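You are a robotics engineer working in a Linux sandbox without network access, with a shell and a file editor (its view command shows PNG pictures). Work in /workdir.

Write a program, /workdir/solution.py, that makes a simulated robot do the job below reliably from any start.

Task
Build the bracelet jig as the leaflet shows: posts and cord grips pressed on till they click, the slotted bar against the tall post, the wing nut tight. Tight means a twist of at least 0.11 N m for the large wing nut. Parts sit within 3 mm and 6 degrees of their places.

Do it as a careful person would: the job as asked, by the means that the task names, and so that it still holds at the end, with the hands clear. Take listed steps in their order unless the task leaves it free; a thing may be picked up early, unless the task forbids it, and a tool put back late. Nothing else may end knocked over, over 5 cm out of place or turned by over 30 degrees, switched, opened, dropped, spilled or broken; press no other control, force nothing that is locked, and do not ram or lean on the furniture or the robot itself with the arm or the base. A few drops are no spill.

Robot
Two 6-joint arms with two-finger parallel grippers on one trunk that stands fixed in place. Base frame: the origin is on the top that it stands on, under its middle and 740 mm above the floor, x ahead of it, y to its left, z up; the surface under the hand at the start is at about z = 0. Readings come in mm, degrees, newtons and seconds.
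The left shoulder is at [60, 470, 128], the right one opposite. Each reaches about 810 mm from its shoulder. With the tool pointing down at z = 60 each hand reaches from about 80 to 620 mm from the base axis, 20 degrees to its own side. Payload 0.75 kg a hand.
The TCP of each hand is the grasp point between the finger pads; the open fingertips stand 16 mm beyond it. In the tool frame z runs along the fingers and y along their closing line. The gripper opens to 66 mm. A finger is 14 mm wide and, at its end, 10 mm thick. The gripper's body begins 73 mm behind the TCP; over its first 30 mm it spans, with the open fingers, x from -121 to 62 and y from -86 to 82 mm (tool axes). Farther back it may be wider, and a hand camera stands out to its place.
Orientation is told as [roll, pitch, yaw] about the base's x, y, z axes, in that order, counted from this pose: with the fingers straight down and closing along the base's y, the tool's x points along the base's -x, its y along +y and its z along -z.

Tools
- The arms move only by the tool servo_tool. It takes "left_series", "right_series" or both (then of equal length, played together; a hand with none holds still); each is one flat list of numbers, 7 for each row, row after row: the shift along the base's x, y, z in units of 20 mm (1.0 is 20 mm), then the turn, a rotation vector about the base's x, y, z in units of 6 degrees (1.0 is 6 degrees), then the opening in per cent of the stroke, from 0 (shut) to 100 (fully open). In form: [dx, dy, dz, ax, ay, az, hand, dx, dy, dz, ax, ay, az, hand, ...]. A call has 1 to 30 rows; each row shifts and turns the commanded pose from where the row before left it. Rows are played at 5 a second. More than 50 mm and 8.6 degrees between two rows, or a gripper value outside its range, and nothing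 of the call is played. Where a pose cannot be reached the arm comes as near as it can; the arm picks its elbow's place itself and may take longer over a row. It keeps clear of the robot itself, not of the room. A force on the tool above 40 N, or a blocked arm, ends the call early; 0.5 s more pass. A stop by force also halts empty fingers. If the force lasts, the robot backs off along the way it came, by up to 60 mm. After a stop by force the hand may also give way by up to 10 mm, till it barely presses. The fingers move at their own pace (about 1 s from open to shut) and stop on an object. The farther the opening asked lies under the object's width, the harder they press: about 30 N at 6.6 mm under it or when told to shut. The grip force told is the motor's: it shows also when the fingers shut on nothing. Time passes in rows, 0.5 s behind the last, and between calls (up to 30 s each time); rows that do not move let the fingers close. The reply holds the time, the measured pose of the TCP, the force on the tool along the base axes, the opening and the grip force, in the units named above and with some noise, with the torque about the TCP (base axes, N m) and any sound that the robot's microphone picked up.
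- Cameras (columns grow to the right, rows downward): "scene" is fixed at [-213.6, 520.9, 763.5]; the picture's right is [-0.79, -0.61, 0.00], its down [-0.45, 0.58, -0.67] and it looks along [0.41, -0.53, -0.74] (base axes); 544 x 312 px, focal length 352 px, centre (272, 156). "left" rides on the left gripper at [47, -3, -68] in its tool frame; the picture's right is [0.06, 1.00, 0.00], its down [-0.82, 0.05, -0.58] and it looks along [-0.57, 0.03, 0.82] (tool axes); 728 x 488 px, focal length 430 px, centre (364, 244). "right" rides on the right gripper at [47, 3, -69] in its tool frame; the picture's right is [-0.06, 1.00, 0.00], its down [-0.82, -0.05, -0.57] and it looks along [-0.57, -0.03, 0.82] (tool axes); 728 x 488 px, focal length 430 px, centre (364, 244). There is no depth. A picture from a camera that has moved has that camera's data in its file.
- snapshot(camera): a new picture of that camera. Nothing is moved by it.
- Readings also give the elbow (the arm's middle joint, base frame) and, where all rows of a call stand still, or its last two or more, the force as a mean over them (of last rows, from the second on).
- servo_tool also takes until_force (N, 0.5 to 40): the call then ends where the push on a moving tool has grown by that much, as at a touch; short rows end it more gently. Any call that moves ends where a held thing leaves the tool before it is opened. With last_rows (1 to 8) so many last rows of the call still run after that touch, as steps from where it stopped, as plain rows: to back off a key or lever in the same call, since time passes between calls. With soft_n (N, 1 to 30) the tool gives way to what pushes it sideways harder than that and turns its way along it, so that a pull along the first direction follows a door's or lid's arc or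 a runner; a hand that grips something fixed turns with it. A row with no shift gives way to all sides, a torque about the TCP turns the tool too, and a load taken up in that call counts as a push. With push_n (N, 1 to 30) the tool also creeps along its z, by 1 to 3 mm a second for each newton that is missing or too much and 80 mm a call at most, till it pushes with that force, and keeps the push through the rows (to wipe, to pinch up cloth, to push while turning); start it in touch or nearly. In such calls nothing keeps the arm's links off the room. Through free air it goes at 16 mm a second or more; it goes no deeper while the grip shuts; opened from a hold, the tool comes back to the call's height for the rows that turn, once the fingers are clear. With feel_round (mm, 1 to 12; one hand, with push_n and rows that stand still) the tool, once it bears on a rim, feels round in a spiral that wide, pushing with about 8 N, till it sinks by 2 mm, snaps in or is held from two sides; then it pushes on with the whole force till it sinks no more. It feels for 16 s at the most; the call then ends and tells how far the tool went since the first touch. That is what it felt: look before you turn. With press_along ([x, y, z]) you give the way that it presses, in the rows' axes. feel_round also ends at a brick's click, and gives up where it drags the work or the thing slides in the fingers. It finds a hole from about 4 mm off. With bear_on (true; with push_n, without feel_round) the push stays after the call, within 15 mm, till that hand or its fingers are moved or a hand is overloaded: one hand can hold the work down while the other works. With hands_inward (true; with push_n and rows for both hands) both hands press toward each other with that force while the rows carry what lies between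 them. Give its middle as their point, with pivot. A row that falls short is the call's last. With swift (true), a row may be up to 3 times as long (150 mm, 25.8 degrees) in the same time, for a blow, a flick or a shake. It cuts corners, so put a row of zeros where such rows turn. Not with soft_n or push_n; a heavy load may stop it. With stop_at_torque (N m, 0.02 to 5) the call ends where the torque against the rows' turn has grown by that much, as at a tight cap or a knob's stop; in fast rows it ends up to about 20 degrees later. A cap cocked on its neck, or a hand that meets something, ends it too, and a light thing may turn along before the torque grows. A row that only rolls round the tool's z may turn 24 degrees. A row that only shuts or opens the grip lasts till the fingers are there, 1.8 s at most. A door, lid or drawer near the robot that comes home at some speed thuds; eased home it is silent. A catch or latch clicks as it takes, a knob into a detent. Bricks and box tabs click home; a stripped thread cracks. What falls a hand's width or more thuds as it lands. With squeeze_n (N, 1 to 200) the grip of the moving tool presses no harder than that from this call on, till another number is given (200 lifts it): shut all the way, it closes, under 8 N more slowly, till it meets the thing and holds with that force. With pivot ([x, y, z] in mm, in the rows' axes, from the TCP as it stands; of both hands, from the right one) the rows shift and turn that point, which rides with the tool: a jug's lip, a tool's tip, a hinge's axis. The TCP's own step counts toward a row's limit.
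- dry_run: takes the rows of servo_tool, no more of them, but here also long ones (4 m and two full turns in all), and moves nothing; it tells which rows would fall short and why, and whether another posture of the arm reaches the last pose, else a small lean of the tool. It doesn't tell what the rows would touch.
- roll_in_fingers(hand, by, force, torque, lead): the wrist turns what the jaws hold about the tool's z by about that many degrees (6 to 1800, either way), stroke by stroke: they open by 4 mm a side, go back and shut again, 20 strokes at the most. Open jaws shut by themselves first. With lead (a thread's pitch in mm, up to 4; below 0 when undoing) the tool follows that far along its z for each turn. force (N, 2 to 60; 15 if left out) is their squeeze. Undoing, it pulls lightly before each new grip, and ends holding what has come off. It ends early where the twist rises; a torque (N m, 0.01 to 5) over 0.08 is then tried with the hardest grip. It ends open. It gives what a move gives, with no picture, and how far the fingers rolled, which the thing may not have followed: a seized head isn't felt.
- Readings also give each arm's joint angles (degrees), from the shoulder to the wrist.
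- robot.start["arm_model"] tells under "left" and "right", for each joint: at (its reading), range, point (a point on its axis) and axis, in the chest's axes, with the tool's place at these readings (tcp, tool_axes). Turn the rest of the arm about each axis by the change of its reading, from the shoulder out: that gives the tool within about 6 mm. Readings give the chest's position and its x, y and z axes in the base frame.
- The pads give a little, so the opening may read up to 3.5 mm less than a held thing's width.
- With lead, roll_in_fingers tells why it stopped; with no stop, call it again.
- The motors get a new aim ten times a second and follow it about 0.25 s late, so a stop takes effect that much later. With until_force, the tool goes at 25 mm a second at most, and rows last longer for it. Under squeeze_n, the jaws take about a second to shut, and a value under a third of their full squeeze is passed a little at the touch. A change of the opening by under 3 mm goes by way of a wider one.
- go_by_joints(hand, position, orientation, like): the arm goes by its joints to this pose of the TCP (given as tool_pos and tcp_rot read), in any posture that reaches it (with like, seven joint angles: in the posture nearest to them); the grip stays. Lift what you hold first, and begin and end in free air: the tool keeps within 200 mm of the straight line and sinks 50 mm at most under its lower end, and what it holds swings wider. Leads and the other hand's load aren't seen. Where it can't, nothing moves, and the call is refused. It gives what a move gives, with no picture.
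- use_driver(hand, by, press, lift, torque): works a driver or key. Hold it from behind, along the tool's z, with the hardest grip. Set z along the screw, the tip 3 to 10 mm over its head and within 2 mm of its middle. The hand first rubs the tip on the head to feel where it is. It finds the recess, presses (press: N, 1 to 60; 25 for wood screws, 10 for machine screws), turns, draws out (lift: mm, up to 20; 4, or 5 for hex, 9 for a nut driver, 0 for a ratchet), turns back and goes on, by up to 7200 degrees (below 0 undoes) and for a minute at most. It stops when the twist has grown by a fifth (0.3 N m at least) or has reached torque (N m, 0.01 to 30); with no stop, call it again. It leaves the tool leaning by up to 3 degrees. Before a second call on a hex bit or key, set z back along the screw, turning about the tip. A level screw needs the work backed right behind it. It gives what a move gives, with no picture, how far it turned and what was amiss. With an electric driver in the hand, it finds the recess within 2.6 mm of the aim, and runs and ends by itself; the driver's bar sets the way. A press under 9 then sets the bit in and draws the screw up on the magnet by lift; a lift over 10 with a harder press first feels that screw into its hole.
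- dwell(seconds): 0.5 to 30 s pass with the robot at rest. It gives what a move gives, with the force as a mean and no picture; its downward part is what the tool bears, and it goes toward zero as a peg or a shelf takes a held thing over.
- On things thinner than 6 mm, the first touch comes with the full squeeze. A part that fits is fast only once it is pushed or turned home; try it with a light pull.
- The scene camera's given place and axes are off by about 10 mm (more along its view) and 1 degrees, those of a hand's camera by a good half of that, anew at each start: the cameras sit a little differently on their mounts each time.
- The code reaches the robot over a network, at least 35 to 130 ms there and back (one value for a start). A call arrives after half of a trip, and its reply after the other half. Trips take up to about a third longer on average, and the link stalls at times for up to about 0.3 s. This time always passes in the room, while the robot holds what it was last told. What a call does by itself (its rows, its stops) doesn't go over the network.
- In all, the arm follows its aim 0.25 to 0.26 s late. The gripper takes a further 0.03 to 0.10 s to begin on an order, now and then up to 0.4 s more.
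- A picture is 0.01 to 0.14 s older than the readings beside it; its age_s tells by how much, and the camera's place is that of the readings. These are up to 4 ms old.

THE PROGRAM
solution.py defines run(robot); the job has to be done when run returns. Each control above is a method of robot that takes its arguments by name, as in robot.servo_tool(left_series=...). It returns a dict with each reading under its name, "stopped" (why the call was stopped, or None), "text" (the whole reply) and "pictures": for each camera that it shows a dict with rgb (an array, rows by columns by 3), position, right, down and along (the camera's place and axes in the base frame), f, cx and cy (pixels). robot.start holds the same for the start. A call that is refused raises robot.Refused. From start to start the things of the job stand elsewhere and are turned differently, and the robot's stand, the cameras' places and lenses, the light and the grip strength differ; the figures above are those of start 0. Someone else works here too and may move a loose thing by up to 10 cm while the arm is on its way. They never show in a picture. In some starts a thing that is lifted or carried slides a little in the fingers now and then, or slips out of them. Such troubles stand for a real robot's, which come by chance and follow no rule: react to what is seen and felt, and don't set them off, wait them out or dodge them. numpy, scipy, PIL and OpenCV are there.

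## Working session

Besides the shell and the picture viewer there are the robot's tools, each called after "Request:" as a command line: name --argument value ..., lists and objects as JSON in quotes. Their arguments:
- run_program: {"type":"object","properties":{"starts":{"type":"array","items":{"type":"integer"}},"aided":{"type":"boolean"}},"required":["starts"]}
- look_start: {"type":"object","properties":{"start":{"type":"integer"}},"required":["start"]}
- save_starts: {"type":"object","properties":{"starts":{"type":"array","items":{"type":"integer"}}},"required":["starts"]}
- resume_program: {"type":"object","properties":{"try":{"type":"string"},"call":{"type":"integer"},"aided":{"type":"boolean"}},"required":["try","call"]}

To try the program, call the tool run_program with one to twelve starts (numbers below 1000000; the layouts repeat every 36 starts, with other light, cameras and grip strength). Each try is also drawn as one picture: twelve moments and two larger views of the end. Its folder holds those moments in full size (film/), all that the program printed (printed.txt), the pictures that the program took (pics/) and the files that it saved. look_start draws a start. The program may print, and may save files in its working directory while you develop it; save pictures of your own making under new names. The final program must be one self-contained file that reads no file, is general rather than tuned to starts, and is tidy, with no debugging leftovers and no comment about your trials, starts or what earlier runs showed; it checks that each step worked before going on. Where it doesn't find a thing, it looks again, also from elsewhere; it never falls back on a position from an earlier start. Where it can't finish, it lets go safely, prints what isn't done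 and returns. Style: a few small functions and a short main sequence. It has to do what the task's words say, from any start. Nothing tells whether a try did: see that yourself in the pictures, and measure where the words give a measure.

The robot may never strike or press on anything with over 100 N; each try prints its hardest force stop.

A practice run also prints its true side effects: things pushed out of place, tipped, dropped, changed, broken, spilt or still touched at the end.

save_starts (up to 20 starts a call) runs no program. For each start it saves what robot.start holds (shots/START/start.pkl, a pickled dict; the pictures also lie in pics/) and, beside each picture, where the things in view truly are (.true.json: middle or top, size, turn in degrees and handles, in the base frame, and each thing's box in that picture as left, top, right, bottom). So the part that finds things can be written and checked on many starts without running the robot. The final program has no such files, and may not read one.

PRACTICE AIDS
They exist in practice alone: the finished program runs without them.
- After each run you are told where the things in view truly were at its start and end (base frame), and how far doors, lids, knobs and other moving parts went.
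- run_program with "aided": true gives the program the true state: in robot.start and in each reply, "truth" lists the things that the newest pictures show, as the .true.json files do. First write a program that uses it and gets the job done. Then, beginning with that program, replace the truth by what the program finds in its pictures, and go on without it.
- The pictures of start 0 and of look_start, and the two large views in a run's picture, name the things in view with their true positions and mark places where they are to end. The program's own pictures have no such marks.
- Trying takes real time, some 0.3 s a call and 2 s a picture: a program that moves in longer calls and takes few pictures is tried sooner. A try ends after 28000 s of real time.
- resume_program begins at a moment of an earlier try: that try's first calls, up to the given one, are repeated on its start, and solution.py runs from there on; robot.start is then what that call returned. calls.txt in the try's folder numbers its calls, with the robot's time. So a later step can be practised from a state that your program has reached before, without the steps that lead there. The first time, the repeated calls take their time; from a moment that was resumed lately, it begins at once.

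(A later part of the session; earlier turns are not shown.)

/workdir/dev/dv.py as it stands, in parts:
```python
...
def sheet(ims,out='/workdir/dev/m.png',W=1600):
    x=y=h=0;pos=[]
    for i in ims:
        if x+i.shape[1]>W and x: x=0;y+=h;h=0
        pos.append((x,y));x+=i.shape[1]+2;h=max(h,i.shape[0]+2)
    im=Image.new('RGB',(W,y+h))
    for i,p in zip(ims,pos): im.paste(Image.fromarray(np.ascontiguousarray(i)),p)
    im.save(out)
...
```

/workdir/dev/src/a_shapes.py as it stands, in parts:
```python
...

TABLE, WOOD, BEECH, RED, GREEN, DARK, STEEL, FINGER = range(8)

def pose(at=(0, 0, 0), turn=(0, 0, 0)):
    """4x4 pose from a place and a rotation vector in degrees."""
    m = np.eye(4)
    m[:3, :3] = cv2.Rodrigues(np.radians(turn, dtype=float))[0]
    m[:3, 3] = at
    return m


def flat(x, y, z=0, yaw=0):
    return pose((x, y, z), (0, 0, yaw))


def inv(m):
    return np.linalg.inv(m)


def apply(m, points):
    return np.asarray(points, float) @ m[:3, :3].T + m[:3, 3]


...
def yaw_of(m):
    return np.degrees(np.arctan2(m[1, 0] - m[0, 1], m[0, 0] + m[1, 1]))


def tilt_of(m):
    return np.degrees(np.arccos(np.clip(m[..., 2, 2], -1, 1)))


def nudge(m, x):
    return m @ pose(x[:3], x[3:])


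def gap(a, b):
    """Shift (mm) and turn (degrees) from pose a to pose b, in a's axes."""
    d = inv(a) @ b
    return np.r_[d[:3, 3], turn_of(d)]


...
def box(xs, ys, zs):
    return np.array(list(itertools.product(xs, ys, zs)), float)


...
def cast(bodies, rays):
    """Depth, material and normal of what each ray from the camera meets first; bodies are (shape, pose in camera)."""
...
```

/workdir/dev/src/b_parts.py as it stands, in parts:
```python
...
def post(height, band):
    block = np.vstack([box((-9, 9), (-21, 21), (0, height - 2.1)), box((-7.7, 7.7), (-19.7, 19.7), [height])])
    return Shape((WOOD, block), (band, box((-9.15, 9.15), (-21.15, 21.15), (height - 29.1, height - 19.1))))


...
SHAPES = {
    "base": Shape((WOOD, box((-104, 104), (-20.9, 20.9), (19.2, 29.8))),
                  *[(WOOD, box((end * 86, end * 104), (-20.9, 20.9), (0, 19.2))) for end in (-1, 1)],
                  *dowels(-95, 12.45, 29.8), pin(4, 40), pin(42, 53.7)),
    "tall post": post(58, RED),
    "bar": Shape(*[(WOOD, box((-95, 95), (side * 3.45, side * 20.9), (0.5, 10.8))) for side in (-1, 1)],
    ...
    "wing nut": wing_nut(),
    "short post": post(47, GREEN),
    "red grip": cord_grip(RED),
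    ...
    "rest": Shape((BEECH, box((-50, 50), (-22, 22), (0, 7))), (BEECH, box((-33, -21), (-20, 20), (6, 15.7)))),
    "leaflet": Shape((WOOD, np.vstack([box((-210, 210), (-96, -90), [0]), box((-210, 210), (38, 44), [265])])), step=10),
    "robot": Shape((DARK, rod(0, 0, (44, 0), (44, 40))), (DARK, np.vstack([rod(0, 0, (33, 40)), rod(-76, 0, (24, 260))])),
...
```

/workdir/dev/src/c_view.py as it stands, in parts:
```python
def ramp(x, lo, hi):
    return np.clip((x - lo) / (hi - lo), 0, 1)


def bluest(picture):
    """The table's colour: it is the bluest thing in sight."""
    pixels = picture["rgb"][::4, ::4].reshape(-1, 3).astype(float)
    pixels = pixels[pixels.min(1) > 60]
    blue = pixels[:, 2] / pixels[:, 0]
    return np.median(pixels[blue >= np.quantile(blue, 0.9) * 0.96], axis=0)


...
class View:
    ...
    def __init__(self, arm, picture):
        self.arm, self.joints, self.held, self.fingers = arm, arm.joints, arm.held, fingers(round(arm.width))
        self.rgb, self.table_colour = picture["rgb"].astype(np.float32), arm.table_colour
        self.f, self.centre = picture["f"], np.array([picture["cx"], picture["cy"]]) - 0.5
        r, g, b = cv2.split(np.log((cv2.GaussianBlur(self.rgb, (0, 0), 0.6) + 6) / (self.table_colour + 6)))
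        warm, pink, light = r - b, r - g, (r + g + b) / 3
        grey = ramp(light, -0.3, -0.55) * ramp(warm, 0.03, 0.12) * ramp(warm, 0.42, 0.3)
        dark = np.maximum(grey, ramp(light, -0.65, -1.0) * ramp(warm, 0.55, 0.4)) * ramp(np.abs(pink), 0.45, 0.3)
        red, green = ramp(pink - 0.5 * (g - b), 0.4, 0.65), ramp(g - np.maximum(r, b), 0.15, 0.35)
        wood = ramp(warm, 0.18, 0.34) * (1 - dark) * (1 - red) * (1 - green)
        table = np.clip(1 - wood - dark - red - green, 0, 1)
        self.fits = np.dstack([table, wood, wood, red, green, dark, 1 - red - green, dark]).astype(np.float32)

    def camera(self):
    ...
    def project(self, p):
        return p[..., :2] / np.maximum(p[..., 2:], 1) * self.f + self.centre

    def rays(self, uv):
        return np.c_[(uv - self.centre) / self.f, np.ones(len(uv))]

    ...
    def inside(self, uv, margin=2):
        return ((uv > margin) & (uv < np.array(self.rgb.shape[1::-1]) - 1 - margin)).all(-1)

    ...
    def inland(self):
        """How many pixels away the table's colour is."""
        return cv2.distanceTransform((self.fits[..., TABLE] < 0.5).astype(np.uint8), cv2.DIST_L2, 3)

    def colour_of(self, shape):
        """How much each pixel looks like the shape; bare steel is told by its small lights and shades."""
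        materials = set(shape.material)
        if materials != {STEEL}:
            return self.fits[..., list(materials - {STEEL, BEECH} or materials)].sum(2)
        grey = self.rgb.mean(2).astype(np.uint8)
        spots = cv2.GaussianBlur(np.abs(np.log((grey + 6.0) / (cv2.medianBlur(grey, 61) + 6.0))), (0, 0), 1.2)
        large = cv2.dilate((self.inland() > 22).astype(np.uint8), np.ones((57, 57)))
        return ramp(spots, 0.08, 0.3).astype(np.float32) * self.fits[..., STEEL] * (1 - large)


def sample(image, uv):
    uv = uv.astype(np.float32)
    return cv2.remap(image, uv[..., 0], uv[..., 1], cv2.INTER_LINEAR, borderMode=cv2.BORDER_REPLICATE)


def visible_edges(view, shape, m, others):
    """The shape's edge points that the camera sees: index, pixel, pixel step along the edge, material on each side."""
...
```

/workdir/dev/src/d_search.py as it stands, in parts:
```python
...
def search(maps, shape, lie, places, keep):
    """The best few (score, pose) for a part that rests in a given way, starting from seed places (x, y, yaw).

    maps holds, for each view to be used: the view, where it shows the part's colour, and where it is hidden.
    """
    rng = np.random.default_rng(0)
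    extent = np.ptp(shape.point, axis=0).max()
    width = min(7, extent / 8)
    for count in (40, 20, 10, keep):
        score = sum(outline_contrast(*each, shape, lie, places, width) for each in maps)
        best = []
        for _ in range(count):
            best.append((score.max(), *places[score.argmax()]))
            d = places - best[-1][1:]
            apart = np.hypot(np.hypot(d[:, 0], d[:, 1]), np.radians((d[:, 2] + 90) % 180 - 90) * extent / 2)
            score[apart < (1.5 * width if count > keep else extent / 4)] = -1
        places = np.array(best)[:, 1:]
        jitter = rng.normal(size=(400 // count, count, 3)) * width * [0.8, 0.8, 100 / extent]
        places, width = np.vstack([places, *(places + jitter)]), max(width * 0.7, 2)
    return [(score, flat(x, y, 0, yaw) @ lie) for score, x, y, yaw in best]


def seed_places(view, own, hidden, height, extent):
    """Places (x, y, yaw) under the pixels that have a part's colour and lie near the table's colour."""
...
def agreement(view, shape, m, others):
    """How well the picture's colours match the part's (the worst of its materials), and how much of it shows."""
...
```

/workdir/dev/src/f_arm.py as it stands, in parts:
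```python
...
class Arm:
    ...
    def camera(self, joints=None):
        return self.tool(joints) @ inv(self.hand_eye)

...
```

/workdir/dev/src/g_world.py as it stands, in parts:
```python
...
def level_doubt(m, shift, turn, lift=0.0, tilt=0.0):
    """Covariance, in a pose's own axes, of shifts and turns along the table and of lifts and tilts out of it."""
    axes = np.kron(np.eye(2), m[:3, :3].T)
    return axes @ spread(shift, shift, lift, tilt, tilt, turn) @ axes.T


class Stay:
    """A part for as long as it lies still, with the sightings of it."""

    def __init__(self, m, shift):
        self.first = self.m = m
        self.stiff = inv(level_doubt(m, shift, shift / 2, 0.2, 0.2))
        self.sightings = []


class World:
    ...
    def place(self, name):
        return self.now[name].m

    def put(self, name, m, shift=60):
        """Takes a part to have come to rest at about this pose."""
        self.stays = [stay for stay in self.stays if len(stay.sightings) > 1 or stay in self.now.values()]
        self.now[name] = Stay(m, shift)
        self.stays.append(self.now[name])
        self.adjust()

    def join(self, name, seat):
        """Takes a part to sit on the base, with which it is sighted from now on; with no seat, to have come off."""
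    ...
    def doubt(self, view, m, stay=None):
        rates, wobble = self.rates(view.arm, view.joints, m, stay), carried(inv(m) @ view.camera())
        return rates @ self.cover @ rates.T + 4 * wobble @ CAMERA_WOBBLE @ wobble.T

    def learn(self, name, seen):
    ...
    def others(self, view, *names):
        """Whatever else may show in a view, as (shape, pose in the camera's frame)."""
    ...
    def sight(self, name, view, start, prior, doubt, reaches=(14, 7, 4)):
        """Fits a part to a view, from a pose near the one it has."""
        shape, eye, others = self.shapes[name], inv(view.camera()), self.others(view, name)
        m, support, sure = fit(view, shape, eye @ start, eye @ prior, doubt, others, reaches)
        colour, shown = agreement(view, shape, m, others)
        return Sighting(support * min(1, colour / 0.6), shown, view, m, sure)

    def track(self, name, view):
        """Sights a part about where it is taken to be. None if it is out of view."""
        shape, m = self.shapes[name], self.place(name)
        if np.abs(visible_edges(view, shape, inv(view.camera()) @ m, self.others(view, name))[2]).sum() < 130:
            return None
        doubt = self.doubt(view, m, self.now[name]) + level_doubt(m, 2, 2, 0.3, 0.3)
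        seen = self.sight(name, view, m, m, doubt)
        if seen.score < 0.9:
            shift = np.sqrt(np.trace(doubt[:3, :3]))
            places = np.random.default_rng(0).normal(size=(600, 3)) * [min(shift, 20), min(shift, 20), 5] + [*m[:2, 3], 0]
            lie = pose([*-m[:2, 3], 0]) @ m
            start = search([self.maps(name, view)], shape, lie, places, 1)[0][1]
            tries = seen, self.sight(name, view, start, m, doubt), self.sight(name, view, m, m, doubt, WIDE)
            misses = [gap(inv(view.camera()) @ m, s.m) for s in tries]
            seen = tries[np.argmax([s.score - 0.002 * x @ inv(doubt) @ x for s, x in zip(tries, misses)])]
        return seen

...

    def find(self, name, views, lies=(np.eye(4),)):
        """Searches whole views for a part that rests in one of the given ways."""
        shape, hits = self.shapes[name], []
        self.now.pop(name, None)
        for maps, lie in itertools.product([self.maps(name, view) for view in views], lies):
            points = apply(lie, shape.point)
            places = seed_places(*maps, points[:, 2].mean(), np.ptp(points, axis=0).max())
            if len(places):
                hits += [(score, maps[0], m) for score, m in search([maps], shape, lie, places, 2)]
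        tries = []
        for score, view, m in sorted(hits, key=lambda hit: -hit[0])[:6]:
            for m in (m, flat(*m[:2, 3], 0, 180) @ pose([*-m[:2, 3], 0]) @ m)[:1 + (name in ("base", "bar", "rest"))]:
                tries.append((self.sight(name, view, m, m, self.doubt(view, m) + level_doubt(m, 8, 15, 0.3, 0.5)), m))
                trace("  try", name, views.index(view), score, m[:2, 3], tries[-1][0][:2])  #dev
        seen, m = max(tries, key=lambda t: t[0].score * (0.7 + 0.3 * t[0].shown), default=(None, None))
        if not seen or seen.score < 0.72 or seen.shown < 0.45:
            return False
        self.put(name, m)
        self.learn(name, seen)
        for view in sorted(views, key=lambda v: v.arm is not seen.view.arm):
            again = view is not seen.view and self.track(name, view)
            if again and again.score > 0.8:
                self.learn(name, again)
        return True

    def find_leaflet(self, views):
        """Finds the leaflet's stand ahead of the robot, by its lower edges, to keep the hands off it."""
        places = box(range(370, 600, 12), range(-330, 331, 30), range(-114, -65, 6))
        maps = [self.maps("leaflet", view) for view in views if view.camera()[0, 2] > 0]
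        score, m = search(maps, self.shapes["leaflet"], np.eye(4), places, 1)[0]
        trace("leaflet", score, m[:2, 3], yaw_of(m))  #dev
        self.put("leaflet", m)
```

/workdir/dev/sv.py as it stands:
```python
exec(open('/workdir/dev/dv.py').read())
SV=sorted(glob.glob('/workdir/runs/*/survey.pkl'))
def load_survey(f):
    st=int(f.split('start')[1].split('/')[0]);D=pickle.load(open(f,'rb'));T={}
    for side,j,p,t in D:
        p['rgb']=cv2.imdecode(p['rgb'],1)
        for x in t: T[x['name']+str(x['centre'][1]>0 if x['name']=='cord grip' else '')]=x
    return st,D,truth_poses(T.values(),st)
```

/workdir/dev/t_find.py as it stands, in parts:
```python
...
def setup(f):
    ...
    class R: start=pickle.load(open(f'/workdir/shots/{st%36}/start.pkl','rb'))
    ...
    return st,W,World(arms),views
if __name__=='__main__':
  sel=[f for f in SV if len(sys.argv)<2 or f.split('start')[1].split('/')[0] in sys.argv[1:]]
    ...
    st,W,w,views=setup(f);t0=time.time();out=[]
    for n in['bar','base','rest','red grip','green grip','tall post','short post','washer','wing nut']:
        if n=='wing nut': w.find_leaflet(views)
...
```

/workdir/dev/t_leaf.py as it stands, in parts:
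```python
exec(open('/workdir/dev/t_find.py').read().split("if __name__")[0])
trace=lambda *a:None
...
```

View /workdir/dev/m.png

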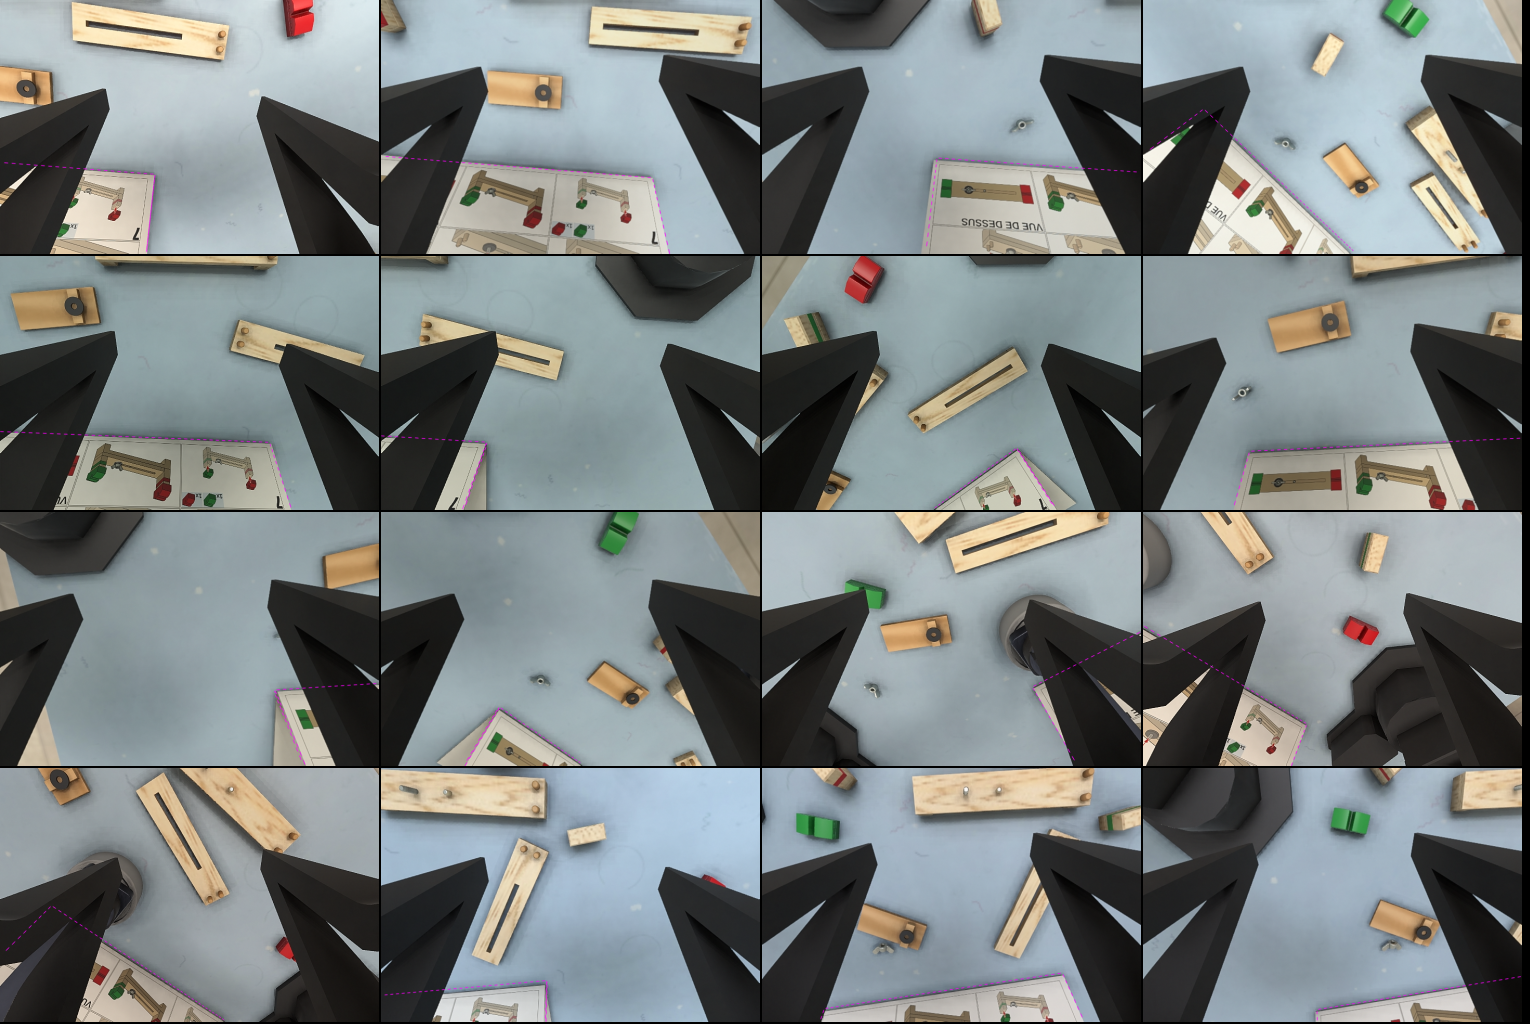

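```bash
cd /workdir/dev; cat > t_tint.py <<'E'
exec(open('/workdir/dev/t_find.py').read().split("if __name__")[0])
trace=lambda *a:None
for f in SV:
    st,W,w,views=setup(f)
    for k in['bar','base','rest','red grip','green grip']: w.find(k,views)
    g=w.place('base')@inv(W['base']);out=[]
    for n in('tall post','short post'):
      w.put(n,g@W[n]);out.append('|')
      for v in views:
        m=inv(v.camera())@w.place(n);sh=SHAPES[n]
        if agreement(v,sh,m,w.others(v,n))[1]<.7: continue
        d=w.doubt(v,w.place(n))+level_doubt(w.place(n),4,3,.3,.3);m,sup,_=fit(v,sh,m,m,d,w.others(v,n))
        uv=v.project(apply(m,sh.point));grid=np.stack(np.meshgrid(*np.linspace(uv.min(0),uv.max(0),30).T),-1).reshape(-1,2)
        dep,mat,nor=cast([(sh,m)],v.rays(grid));ok=np.isfinite(dep)&v.inside(grid);side=np.abs(nor@m[:3,2])<.3
        c=np.log((sample(v.rgb,grid[None])[0]+6)/(v.table_colour+6));p=c[:,0]-c[:,1]
        b=ok&(mat!=WOOD)
        if b.sum(): out.append(f'{b.sum()}:{p[b].mean():.2f}/{p[ok&side&(mat==WOOD)].mean():.2f}')
    print(st,*out)
    print('     bright',*[f'{(bluest({"rgb":v.rgb})/v.table_colour).mean():.2f}' for v in views])
E
python3 t_tint.py
```

```text
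10 | 53:0.80/0.21 34:0.68/0.21 51:0.87/0.21 | 74:-0.32/0.17
     bright 0.94 1.02 1.08 0.98 1.03 1.00 1.00 0.95
29 | 59:0.91/0.20 | 6:0.12/0.14 65:-0.43/0.17 50:-0.20/0.16
     bright 1.02 0.98 1.06 0.94 0.99 0.99 1.03 1.01
7 | 46:0.87/0.21 63:0.82/0.21 46:0.73/0.21 | 29:-0.04/0.14 34:-0.15/0.13 62:-0.17/0.15
     bright 1.01 0.99 1.06 0.97 1.07 1.04 0.96 0.94
37 | 36:0.88/0.18 75:0.85/0.19 | 29:-0.14/0.16 25:0.07/0.15 14:-0.09/0.17
     bright 0.93 1.01 1.00 1.06 0.89 1.05 0.98 0.97 1.00 1.06
39 | 33:0.47/0.21 9:0.24/0.21 56:0.70/0.20 | 79:-0.44/0.17 62:-0.36/0.16
     bright 0.97 1.07 0.98 1.00 1.00 1.02 0.92 1.05 0.98 1.00
41 | 44:0.88/0.22 20:1.00/0.21 52:0.90/0.22 2:0.17/nan | 48:-0.35/0.19 46:-0.11/0.17 67:-0.25/0.17
     bright 1.03 0.93 0.99 1.00 1.06 1.04 1.13 1.00 0.97 0.98
43 | 39:0.76/0.24 52:0.83/0.23 97:1.22/0.22 | 63:-0.55/0.17 45:-0.20/0.13 39:-0.25/0.15 39:-0.23/0.15
     bright 0.98 1.00 1.16 1.08 0.99 0.97 1.03 1.09 1.00 0.92
48 | 27:0.79/0.22 12:0.31/0.24 48:0.83/0.19 15:0.53/0.21 | 69:-0.23/0.21 78:-0.36/0.23 69:-0.34/0.24
     bright 0.97 1.12 1.09 1.00 0.99 1.02 0.97 1.02 1.00 0.93
51 | 57:0.79/0.20 42:0.65/0.22 72:0.77/0.23 | 63:-0.38/0.18 78:-0.38/0.20
     bright 1.01 1.06 0.92 0.96 1.00 1.01 1.02 0.99 1.00 0.86
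52 | 38:0.47/0.23 27:0.48/0.23 | 38:-0.33/0.17 63:-0.25/0.17 27:-0.01/0.17 85:-0.43/0.18
     bright 1.02 0.99 1.06 1.00 0.95 0.97 1.02 1.05 1.00 0.98
57 | 41:0.88/0.23 52:1.00/0.22 79:1.14/0.22 16:0.55/0.25 | 84:-0.27/0.18 97:-0.49/0.20 66:-0.57/0.20
     bright 1.00 1.08 1.03 0.92 0.96 0.98 1.07 0.94 1.03 1.00
59 | 61:0.61/0.17 35:0.72/0.24 47:0.74/0.23 25:0.63/0.23 | 34:-0.07/0.16 96:-0.42/0.18
     bright 1.00 0.94 1.06 1.00 0.94 0.90 1.00 1.02 1.03 0.96
65 | 48:0.78/0.19 61:0.74/0.20 67:1.01/0.21 | 37:-0.02/0.16 36:-0.53/0.18 20:-0.17/0.19 30:-0.46/0.20 63:-0.35/0.18
     bright 0.97 1.00 0.95 1.03 1.07 0.96 1.02 1.00 0.90 1.00
69 | 49:1.03/0.22 64:0.95/0.21 | 43:-0.47/0.14 115:-0.53/0.18
     bright 1.10 0.99 1.07 0.97 1.00 1.00 0.94 1.03 1.00 1.00
71 | 62:0.97/0.22 63:0.90/0.21 51:0.70/0.23 | 68:-0.50/0.18 86:-0.58/0.21
     bright 1.00 1.02 1.02 1.00 0.90 1.00 1.00 1.01 0.91 0.98/workdir/dev/t_tint.py:17: RuntimeWarning: Mean of empty slice.
  if b.sum(): out.append(f'{b.sum()}:{p[b].mean():.2f}/{p[ok&side&(mat==WOOD)].mean():.2f}')
numpy/_core/_methods.py:144: RuntimeWarning: invalid value encountered in scalar divide
  ret = ret.dtype.type(ret / rcount)
```

```bash
cd /workdir/dev; cp -r src old/src_1030; python3 - <<'E'
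import re
def sub(f,a,b,c=1):
    s=open('src/'+f).read();assert a in s,(f,a);open('src/'+f,'w').write(s.replace(a,b,c))
sub('a_shapes.py','TABLE, WOOD, BEECH, RED, GREEN, DARK, STEEL, FINGER = range(8)','TABLE, WOOD, BEECH, RED, GREEN, RED_BAND, GREEN_BAND, DARK, STEEL, FINGER = range(10)')
sub('b_parts.py','post(58, RED)','post(58, RED_BAND)')
sub('b_parts.py','post(47, GREEN)','post(47, GREEN_BAND)')
sub('b_parts.py','box((-210, 210), (-96, -90), [0])','box((-210, 210), (-96, 96), [0])')
sub('c_view.py','''        wood = ramp(warm, 0.18, 0.34) * (1 - dark) * (1 - red) * (1 - green)
        table = np.clip(1 - wood - dark - red - green, 0, 1)
        self.fits = np.dstack([table, wood, wood, red, green, dark, 1 - red - green, dark]).astype(np.float32)
''','''        glaring = ramp(self.rgb[..., 0], 238, 250) * ramp(g - b, 0.05, 0.12)
        wood = np.maximum(ramp(warm, 0.18, 0.34), glaring) * (1 - dark) * (1 - red) * (1 - green)
        table = np.clip(1 - wood - dark - red - green, 0, 1)
        bands = ramp(pink, 0.27, 0.45), ramp(pink, 0.13, 0.03) * ramp(g - b, 0.08, 0.16)
        self.fits = np.dstack([table, wood, wood, red, green, *bands, dark, 1 - red - green, dark]).astype(np.float32)
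''')
s=open('src/c_view.py').read();a=s.index('    def colour_of');b=s.index('def sample')
s=s[:a]+'''    def colour_of(self, shape):
        """How much each pixel looks like the shape; bare steel is told by its small lights and shades."""
        materials = set(shape.material)
        if materials != {STEEL}:
            return np.minimum(self.fits[..., list(materials - {STEEL, BEECH} or materials)].sum(2), 1)
        grey = cv2.GaussianBlur(np.log(self.rgb.mean(2) + 30), (0, 0), 0.8)
        speckle = ramp(np.sqrt(np.abs(cv2.cornerMinEigenVal(grey, 9))), 0.008, 0.03)
        return speckle.astype(np.float32) * self.fits[..., STEEL]


'''+s[b:];open('src/c_view.py','w').write(s)
sub('d_search.py','width = min(7, extent / 8)','width = min(extent / 8, max(7, extent / 25))')
E
cat > t_sp.py <<'E'
exec(open('/workdir/dev/t_find.py').read().split("if __name__")[0])
trace=lambda *a:None
ims=[]
for arg in sys.argv[1:]:
    s,k=arg.split(':');f=[f for f in SV if f'start{s}/' in f][0]
    st,W,w,views=setup(f);v=views[int(k)];o=v.colour_of(SHAPES['wing nut'])
    ims+=[cv2.resize(x,None,fx=.54,fy=.54,interpolation=cv2.INTER_AREA) for x in(v.rgb.astype('uint8'),(np.dstack([o]*3)*255).astype('uint8'))]
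sheet(ims)
E
python3 t_sp.py 39:7 71:5 65:6 69:5 51:6 59:3
```

```text
(no output)
```

View /workdir/dev/m.png

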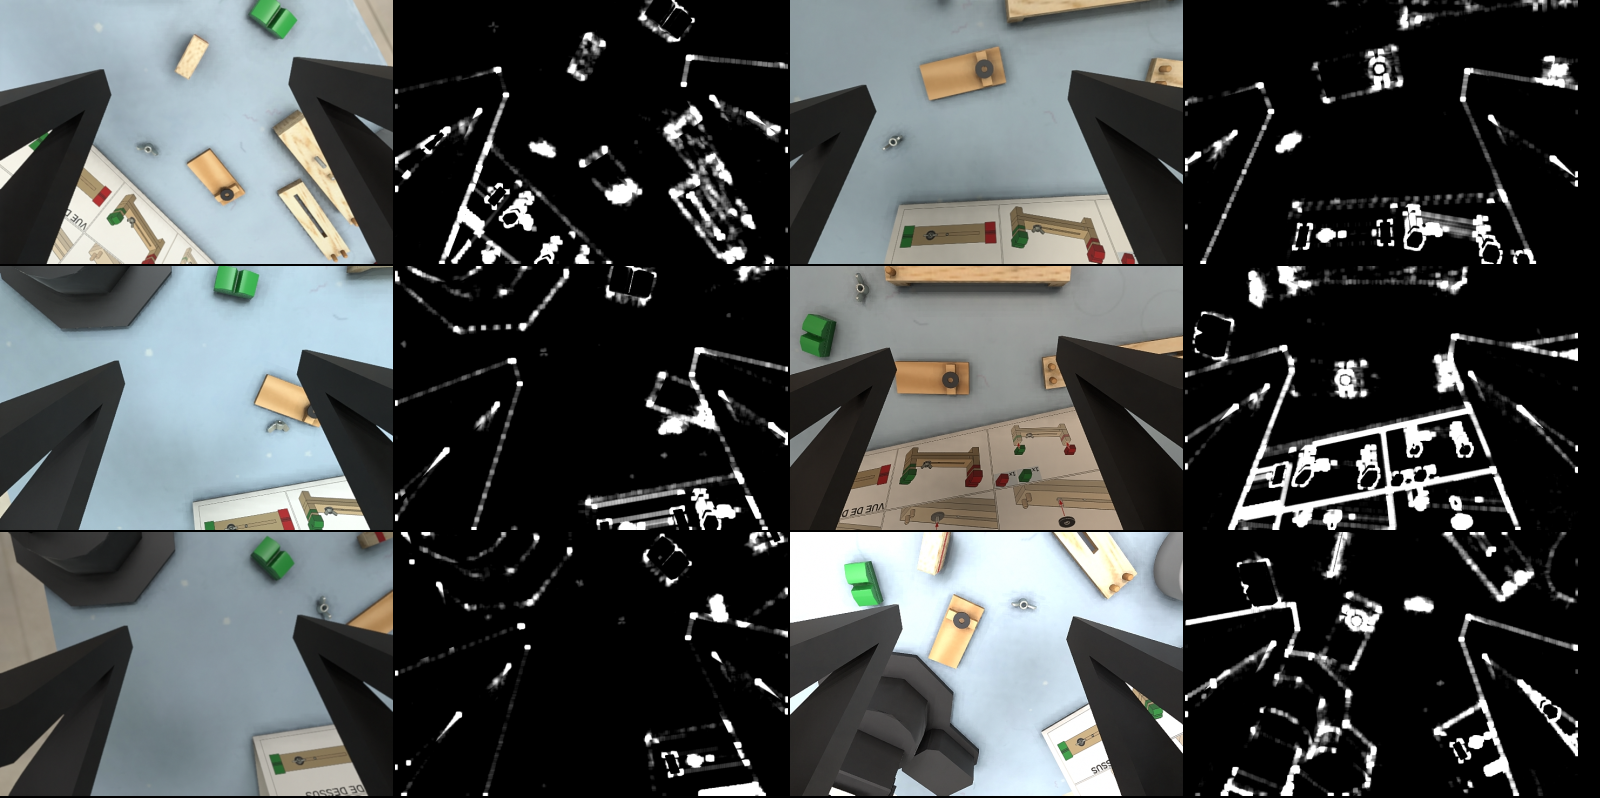

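```bash
cd /workdir/dev; cat > ed.py <<'E'
def sub(f,a,b,c=1):
    s=open('/workdir/dev/src/'+f).read();assert a in s,(f,a);open('/workdir/dev/src/'+f,'w').write(s.replace(a,b,c))
def between(f,a,b,new):
    s=open('/workdir/dev/src/'+f).read();i=s.index(a);j=s.index(b,i) if b else len(s);open('/workdir/dev/src/'+f,'w').write(s[:i]+new+s[j:])
E
python3 - <<'E'
from ed import *
sub('c_view.py','ramp(self.rgb[..., 0], 238, 250) * ramp(g - b, 0.05, 0.12)','ramp(self.rgb[..., 0], 238, 250) * ramp(self.rgb[..., 2], 253, 246) * ramp(g - b, 0.05, 0.12)')
sub('c_view.py','cv2.cornerMinEigenVal(grey, 9))), 0.008, 0.03)','cv2.cornerMinEigenVal(grey, 7))), 0.012, 0.04)')
sub('c_view.py','speckle.astype(np.float32) * self.fits[..., STEEL]','speckle.astype(np.float32) * self.fits[..., STEEL] * (self.inland() < 12)')
sub('a_shapes.py','''def nudge(m, x):''','''def spun(m, yaw):
    """The pose turned about the upright through its own origin."""
    return flat(*m[:3, 3], yaw) @ pose(-m[:3, 3]) @ m


def nudge(m, x):''')
s=open('src/b_parts.py').read()
s+='''

def resting(name, turn, height=0):
    """The pose in which a part, turned so, rests at this height with its middle over the origin."""
    m = pose(turn=turn)
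    points = apply(m, SHAPES[name].point)
    return pose((0, 0, height - points[:, 2].min()) - points.mean(0) * [1, 1, 0] * any(turn)) @ m


TIPPED = (0, 90, 0), (90, 0, 0), (180, 0, 0)
LIES = {name: [np.eye(4)] + [resting(name, turn) for turn in TIPPED] for name in SHAPES if "post" in name or "grip" in name}
LIES |= {"base": [np.eye(4), resting("base", (90, 0, 0)), resting("base", (-90, 0, 0))], "rest": [np.eye(4)],
         "bar": [np.eye(4), resting("bar", (90, 0, 0)), resting("bar", (-90, 0, 0))],
         "washer": [flat(0, 0, height) for height in (15.7, 0, 7)], "wing nut": [np.eye(4), resting("wing nut", (101, 0, 0))]}
'''
open('src/b_parts.py','w').write(s)
between('g_world.py','    def find(self','    def find_leaflet','''    def candidates(self, name, views, lie):
        """Poses that a part may have if it rests in a given way, each from one view, the likeliest first."""
        shape, hits, fitted = self.shapes[name], [], []
        points = apply(lie, shape.point)
        for maps in [self.maps(name, view) for view in views]:
            places = seed_places(*maps, points[:, 2].mean(), np.ptp(points, axis=0).max())
            if len(places):
                hits += [(score, maps[0], m) for score, m in search([maps], shape, lie, places, 2)]
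        whole = 360 if name in ("base", "bar", "rest") or tilt_of(lie) > 1 else 180
        for score, view, m in sorted(hits, key=lambda hit: -hit[0])[:6]:
            doubt, centre = self.doubt(view, m) + level_doubt(m, 6, 15, 0.3, 0.5), m @ inv(lie)
            starts = [spun(centre, yaw) @ lie for yaw in range(0, whole, 30 if name == "wing nut" else 180)]
            seen = max((self.sight(name, view, m, m, doubt) for m in starts), key=lambda seen: seen.score)
            trace("  try", name, views.index(view), score, m[:2, 3], seen[:2])  #dev
            if seen.score > 0.6 and seen.shown > 0.4:
                fitted.append((seen, levelled(view.camera() @ seen.m, lie)))
        return fitted

    def rating(self, name, views, seen, m):
        """How well the three best views bear out a pose; views that could not show it count as undecided."""
        scores = [seen.score * (0.8 + 0.2 * seen.shown)]
        for view in views:
            if view is not seen.view and self.shows(name, view, m):
                again = self.sight(name, view, m, m, self.doubt(view, m) + level_doubt(m, 2, 3, 0.3, 0.3))
                scores += [again.score] * (again.shown > 0.6)
        trace("  rating", name, m[:3, 3], tilt_of(m), np.array(scores))  #dev
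        return np.mean((sorted(scores)[::-1] + [0.65] * 2)[:3])

    def find(self, name, views):
        """Searches whole views for a part: upright first, and lying in other ways unless that gives a clear match."""
        self.now.pop(name, None)
        rated = []
        for lie in LIES[name]:
            if not rated or max(rated, key=lambda r: r[0])[0] < 0.79:
                rated += [(self.rating(name, views, seen, m), seen, m) for seen, m in self.candidates(name, views, lie)]
        rating, seen, m = max(rated, key=lambda r: r[0], default=(0, None, None))
        self.rated = rating  #dev
        if rating < 0.68:
            return False
        self.put(name, m)
        self.learn(name, seen)
        for view in sorted(views, key=lambda v: v.arm is not seen.view.arm):
            again = view is not seen.view and self.track(name, view)
            if again and again.score > 0.8:
                self.learn(name, again)
        return True

''')
between('g_world.py','    def find_leaflet',None,'''    def find_leaflet(self, views):
        """Finds the leaflet's stand, ahead of the robot or behind it, to keep the hands off it."""
        places = np.vstack([box(range(370, 600, 20), range(-300, 301, 30), range(-114, -65, 6)),
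                            box(range(-350, -150, 20), range(-300, 301, 30), range(66, 115, 6))])
        score, m = search([self.maps("leaflet", view) for view in views], self.shapes["leaflet"], np.eye(4), places, 1)[0]
        trace("leaflet", score, m[:2, 3], yaw_of(m))  #dev
        self.put("leaflet", m)
''')
sub('g_world.py','''        if np.abs(visible_edges(view, shape, inv(view.camera()) @ m, self.others(view, name))[2]).sum() < 130:
            return None''','''        if not self.shows(name, view, m):
            return None''')
sub('g_world.py','''    def track(self''','''    def shows(self, name, view, m):
        return np.abs(visible_edges(view, self.shapes[name], inv(view.camera()) @ m, self.others(view, name))[2]).sum() > 130

    def track(self''')
sub('g_world.py','''class Stay:''','''def levelled(m, lie):
    """The nearest pose that rests on the table in the given way."""
    m = m @ inv(lie)
    return flat(*m[:2, 3], 0, yaw_of(m)) @ lie


class Stay:''')
s=open('t_find.py').read()
a=s.index("    for n in['bar'");b=s.index("    print(st")
s=s[:a]+'''    R={}
    for n in['leaflet','bar','base','rest','red grip','green grip','tall post','short post','washer','wing nut']:
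        if n=='leaflet': w.find_leaflet(views);R[n]=0
        else: w.find(n,views);R[n]=w.rated
    g=w.place('base')@inv(W['base'])
    for n in list(SHAPES)[:-1]:
        if n in w.now and n in W:
            d=gap(g@W[n],w.place(n));y=d[5] if n in('base','bar','rest') else 0 if n=='washer' else (d[5]+90)%180-90
            out.append(f"{n[:3]}:{np.linalg.norm(d[:3]):.0f}/{y:.0f}/{R[n]*100:.0f}")
        else: out.append(n[:3]+f':--{R[n]*100:.0f}')
    print(st,' '.join(out),f'{time.time()-t0:.0f}s',flush=True)
'''
open('t_find.py','w').write(s)
E
(python3 t_find.py 10 29 7 37 39 41 43 48 > o1.txt &  python3 t_find.py 51 52 57 59 65 69 71 > o2.txt; wait); cat o1.txt o2.txt
```

```text
Traceback (most recent call last):
  File "/workdir/dev/t_find.py", line 21, in <module>
    else: w.find(n,views);R[n]=w.rated
          ~~~~~~^^^^^^^^^
  File "/workdir/dev/src/g_world.py", line 182, in find
    rated += [(self.rating(name, views, seen, m), seen, m) for seen, m in self.candidates(name, views, lie)]
               ~~~~~~~~~~~^^^^^^^^^^^^^^^^^^^^^^
  File "/workdir/dev/src/g_world.py", line 172, in rating
    scores += [again.score] * (again.shown > 0.6)
              ~~~~~~~~~~~~~~^~~~~~~~~~~~~~~~~~~~~
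TypeError: can't multiply sequence by non-int of type 'numpy.bool'
Traceback (most recent call last):
  File "/workdir/dev/t_find.py", line 21, in <module>
    else: w.find(n,views);R[n]=w.rated
          ~~~~~~^^^^^^^^^
  File "/workdir/dev/src/g_world.py", line 182, in find
    rated += [(self.rating(name, views, seen, m), seen, m) for seen, m in self.candidates(name, views, lie)]
               ~~~~~~~~~~~^^^^^^^^^^^^^^^^^^^^^^
  File "/workdir/dev/src/g_world.py", line 172, in rating
    scores += [again.score] * (again.shown > 0.6)
              ~~~~~~~~~~~~~~^~~~~~~~~~~~~~~~~~~~~
TypeError: can't multiply sequence by non-int of type 'numpy.bool'
```

```bash
cd /workdir/dev; python3 - <<'E'
from ed import *
sub('g_world.py','''                scores += [again.score] * (again.shown > 0.6)
''','''                if again.shown > 0.6:
                    scores.append(again.score)
''')
E
cat > tf.sh <<'E'
cd /workdir/dev; (python3 t_find.py 10 29 7 37 39 41 43 48 > o1.txt &  python3 t_find.py 51 52 57 59 65 69 71 > o2.txt; wait); cat o1.txt o2.txt
E
bash tf.sh
```

```text
51 bas:0/0/70 tal:215/-11/87 bar:--64 was:213/0/95 win:--63 sho:171/-10/79 red:143/0/77 gre:240/-11/86 res:218/-11/94 lea:814/-17/0 25s
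52 bas:0/0/95 tal:1/-0/80 bar:4/-0/97 was:2/0/90 win:384/86/69 sho:3/-1/94 red:3/0/86 gre:1/-1/86 res:1/-0/94 lea:715/0/0 17s
57 bas:0/0/93 tal:1/-0/95 bar:1/-0/96 was:0/0/94 win:--66 sho:0/0/93 red:1/0/87 gre:24/0/82 res:0/0/93 lea:645/11/0 23s
59 bas:0/-0/96 tal:3/-1/90 bar:2/-0/76 was:4/0/98 win:377/-55/72 sho:1/-0/80 red:1/0/84 gre:5/-0/85 res:4/179/94 lea:682/-6/0 26s
65 bas:0/0/96 tal:1/-0/92 bar:0/0/73 was:1/0/89 win:--65 sho:1/0/94 red:1/-0/86 gre:1/0/88 res:1/0/93 lea:732/-6/0 24s
69 bas:0/-0/93 tal:0/-0/85 bar:1/1/97 was:1/0/93 win:--64 sho:2/-0/86 red:1/0/85 gre:1/0/85 res:2/-0/93 lea:654/-14/0 21s
71 bas:0/-0/83 tal:1/0/95 bar:0/-0/97 was:1/0/96 win:437/56/68 sho:0/0/90 red:0/0/88 gre:1/0/84 res:1/1/96 lea:621/-3/0 23sTraceback (most recent call last):
  File "/workdir/dev/t_find.py", line 22, in <module>
    g=w.place('base')@inv(W['base'])
      ~~~~~~~^^^^^^^^
  File "/workdir/dev/src/g_world.py", line 40, in place
    return self.now[name].m
           ~~~~~~~~^^^^^^
KeyError: 'base'
```

```bash
cd /workdir/dev; python3 - <<'E'
from ed import *
between('g_world.py','    def find_leaflet',None,'''    def find_leaflet(self, views):
        """Finds the leaflet's stand (or else the table's end) ahead of the robot, to keep the hands off it."""
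        places = box(range(370, 600, 16), range(-300, 301, 30), range(-114, -65, 6))
        score, m = search([self.maps("leaflet", view) for view in views], self.shapes["leaflet"], np.eye(4), places, 1)[0]
        trace("leaflet", score, m[:2, 3], yaw_of(m))  #dev
        self.put("leaflet", m)
''')
E
bash tf.sh
```

```text
51 bas:0/0/70 tal:215/-11/87 bar:--64 was:213/0/95 win:--67 sho:171/-10/79 red:143/0/77 gre:240/-11/86 res:218/-11/94 lea:198/-8/0 24s
52 bas:0/0/95 tal:1/-0/80 bar:--63 was:2/0/90 win:2/-1/87 sho:3/-1/94 red:3/0/85 gre:1/-1/86 res:2/-0/94 lea:297/-21/0 14s
57 bas:0/-0/93 tal:1/-0/95 bar:1/-0/96 was:0/0/94 win:1/1/87 sho:0/0/93 red:1/0/87 gre:24/-0/83 res:1/0/93 lea:2/3/0 19s
59 bas:0/-0/96 tal:3/-1/90 bar:2/-0/76 was:4/0/98 win:379/-50/70 sho:1/-0/81 red:1/0/84 gre:5/-0/85 res:4/179/94 lea:682/-7/0 20s
65 bas:0/0/96 tal:1/-0/92 bar:0/0/73 was:1/0/89 win:16/6/78 sho:1/0/94 red:1/-0/86 gre:1/0/88 res:1/0/93 lea:43/1/0 21s
69 bas:0/0/93 tal:0/-0/85 bar:1/1/97 was:1/0/94 win:1/0/93 sho:2/-0/85 red:1/0/86 gre:1/0/85 res:2/-0/93 lea:12/-1/0 14s
71 bas:0/-0/83 tal:1/0/95 bar:0/-0/97 was:1/0/95 win:1/-0/86 sho:0/0/90 red:0/0/88 gre:1/0/84 res:1/1/96 lea:16/1/0 14sTraceback (most recent call last):
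  File "/workdir/dev/t_find.py", line 22, in <module>
    g=w.place('base')@inv(W['base'])
      ~~~~~~~^^^^^^^^
  File "/workdir/dev/src/g_world.py", line 40, in place
    return self.now[name].m
           ~~~~~~~~^^^^^^
KeyError: 'base'
```

```bash
cd /workdir/dev; python3 t_find.py 51 2>&1 | sed 's/np.float64//g' | grep -E "leaflet|bar|base" | head -30;  python3 t_find.py 57 | grep -E "rating green"; python3 t_find.py 65 | grep -E "rating wing"
```

```text
leaflet 0.52 [491.06 -53.03] -82.35
  try bar 0 0.81 [238.48  84.22] (0.9631479917361441, (1.0))
  try bar 0 0.72 [225.35 137.23] (0.7683630517993394, (0.7772511848341233))
  try bar 2 0.71 [259.17  84.7 ] (0.9583904440778012, (1.0))
  try bar 4 0.71 [214.28 136.08] (0.9676463370925299, (0.4463667820069204))
  try bar 4 0.62 [230.41  73.43] (0.924323331150913, (0.461038961038961))
  try bar 2 0.62 [246.14 132.32] (0.6398546289177507, (1.0))
  rating bar [239.52  84.37   0.  ] 0.0 [0.96 0.28]
  rating bar [225.74 140.42   0.  ] 0.0 [0.73 0.14]
  rating bar [256.44  86.23   0.  ] 0.0 [0.96 0.32]
  rating bar [219.63 126.18   0.  ] 0.0 [0.86 0.87 0.15]
  rating bar [232.49  75.9    0.  ] 0.0 [0.82 0.82 0.26 0.04]
  rating bar [245.96 128.12   0.  ] 0.0 [0.64 0.29]
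  try bar 2 0.44 [98.06 22.4 ] (0.558218937874286, (0.6016260162601627))
  try bar 0 0.43 [218.36  74.36] (0.6378648486862233, (0.8240740740740741))
  try bar 0 0.41 [208.6  122.04] (0.5475174393322549, (0.8060344827586207))
  try bar 7 0.38 [105.46   9.02] (0.6461530709273032, (0.43))
  try bar 4 0.38 [209.37  56.7 ] (0.7807873065875675, (0.32867132867132864))
  try bar 5 0.34 [ 212.89 -124.43] (np.float32(0.31735593), (0.978021978021978))
  rating bar [218.06  46.21  20.9 ] 90.0 [0.62 0.02 0.   0.  ]
  rating bar [117.43  56.22  20.9 ] 90.0 [0.57 0.05 0.   0.57]
  try bar 2 0.44 [106.65  57.15] (0.593711712775736, (0.5144927536231884))
  try bar 7 0.41 [117.04   3.94] (0.44420391816216476, (0.5089285714285714))
  try bar 0 0.4 [223.   104.32] (0.4946653784781395, (0.8166666666666667))
  try bar 4 0.35 [216.68  78.43] (0.703401213158221, (0.4666666666666667))
  try bar 5 0.34 [113.53 -26.05] (0.472551230397254, (0.38461538461538464))
  try bar 2 0.3 [249.47  74.87] (0.5476243665131774, (1.0))
  rating bar [217.87  19.56  20.9 ] 90.0 [0.63 0.   0.   0.   0.02]
  try base 4 0.65 [61.37 14.61] (0.9273344703853644, (0.963855421686747))
  try base 9 0.56 [92.08 68.4 ] (0.9571407872294861, (0.7160493827160493))
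  rating green grip [ 269.71 -245.86    0.  ] 0.0 [0.87 0.82]
  rating green grip [ 268.18 -247.13    0.  ] 0.0 [0.82 0.87]
  rating green grip [ 261.25 -248.32    0.  ] 0.0 [0.64 0.82]
  rating green grip [ 262.29 -235.64   12.2 ] 90.0 [0.76 0.63]
  rating green grip [ 269.82 -259.52   12.2 ] 90.0 [0.72 0.73]
  rating green grip [ 262.35 -235.6    12.2 ] 90.0 [0.76 0.63]
  rating green grip [ 260.97 -261.25   24.5 ] 90.0 [0.71 0.45]
  rating green grip [ 246.82 -252.45   24.5 ] 90.0 [0.7  0.41]
  rating green grip [ 266.26 -246.88   24.3 ] 180.0 [0.96 0.86]
  rating green grip [ 266.71 -247.67   24.3 ] 180.0 [0.86 0.95]
  rating green grip [ 266.89 -246.66   24.3 ] 180.0 [0.97 0.86]
  rating wing nut [ 414.4  -186.61    0.  ] 0.0 [0.61 0.58 0.65]
  rating wing nut [402.81 -52.44   0.  ] 0.0 [0.6  0.55 0.49]
  rating wing nut [372.98  48.81   0.  ] 0.0 [0.68 0.58 0.58]
  rating wing nut [402.67 -52.72   0.  ] 0.0 [0.61 0.55 0.5 ]
  rating wing nut [ 422.67 -226.23    0.  ] 0.0 [0.63 0.43 0.63]
  rating wing nut [368.76  51.74   7.  ] 101.0 [0.71 0.6  0.74]
  rating wing nut [ 304.53 -231.97    7.  ] 101.0 [0.77 0.88]
  rating wing nut [384.79 -44.18   7.  ] 101.0 [0.65 0.63 0.67]
  rating wing nut [372.01  60.9    7.  ] 101.0 [0.68 0.62 0.7 ]
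  rating wing nut [ 311.89 -228.83    7.  ] 101.0 [0.72 0.73]
  rating wing nut [ 304.27 -232.59    7.  ] 101.0 [0.88 0.81]
```

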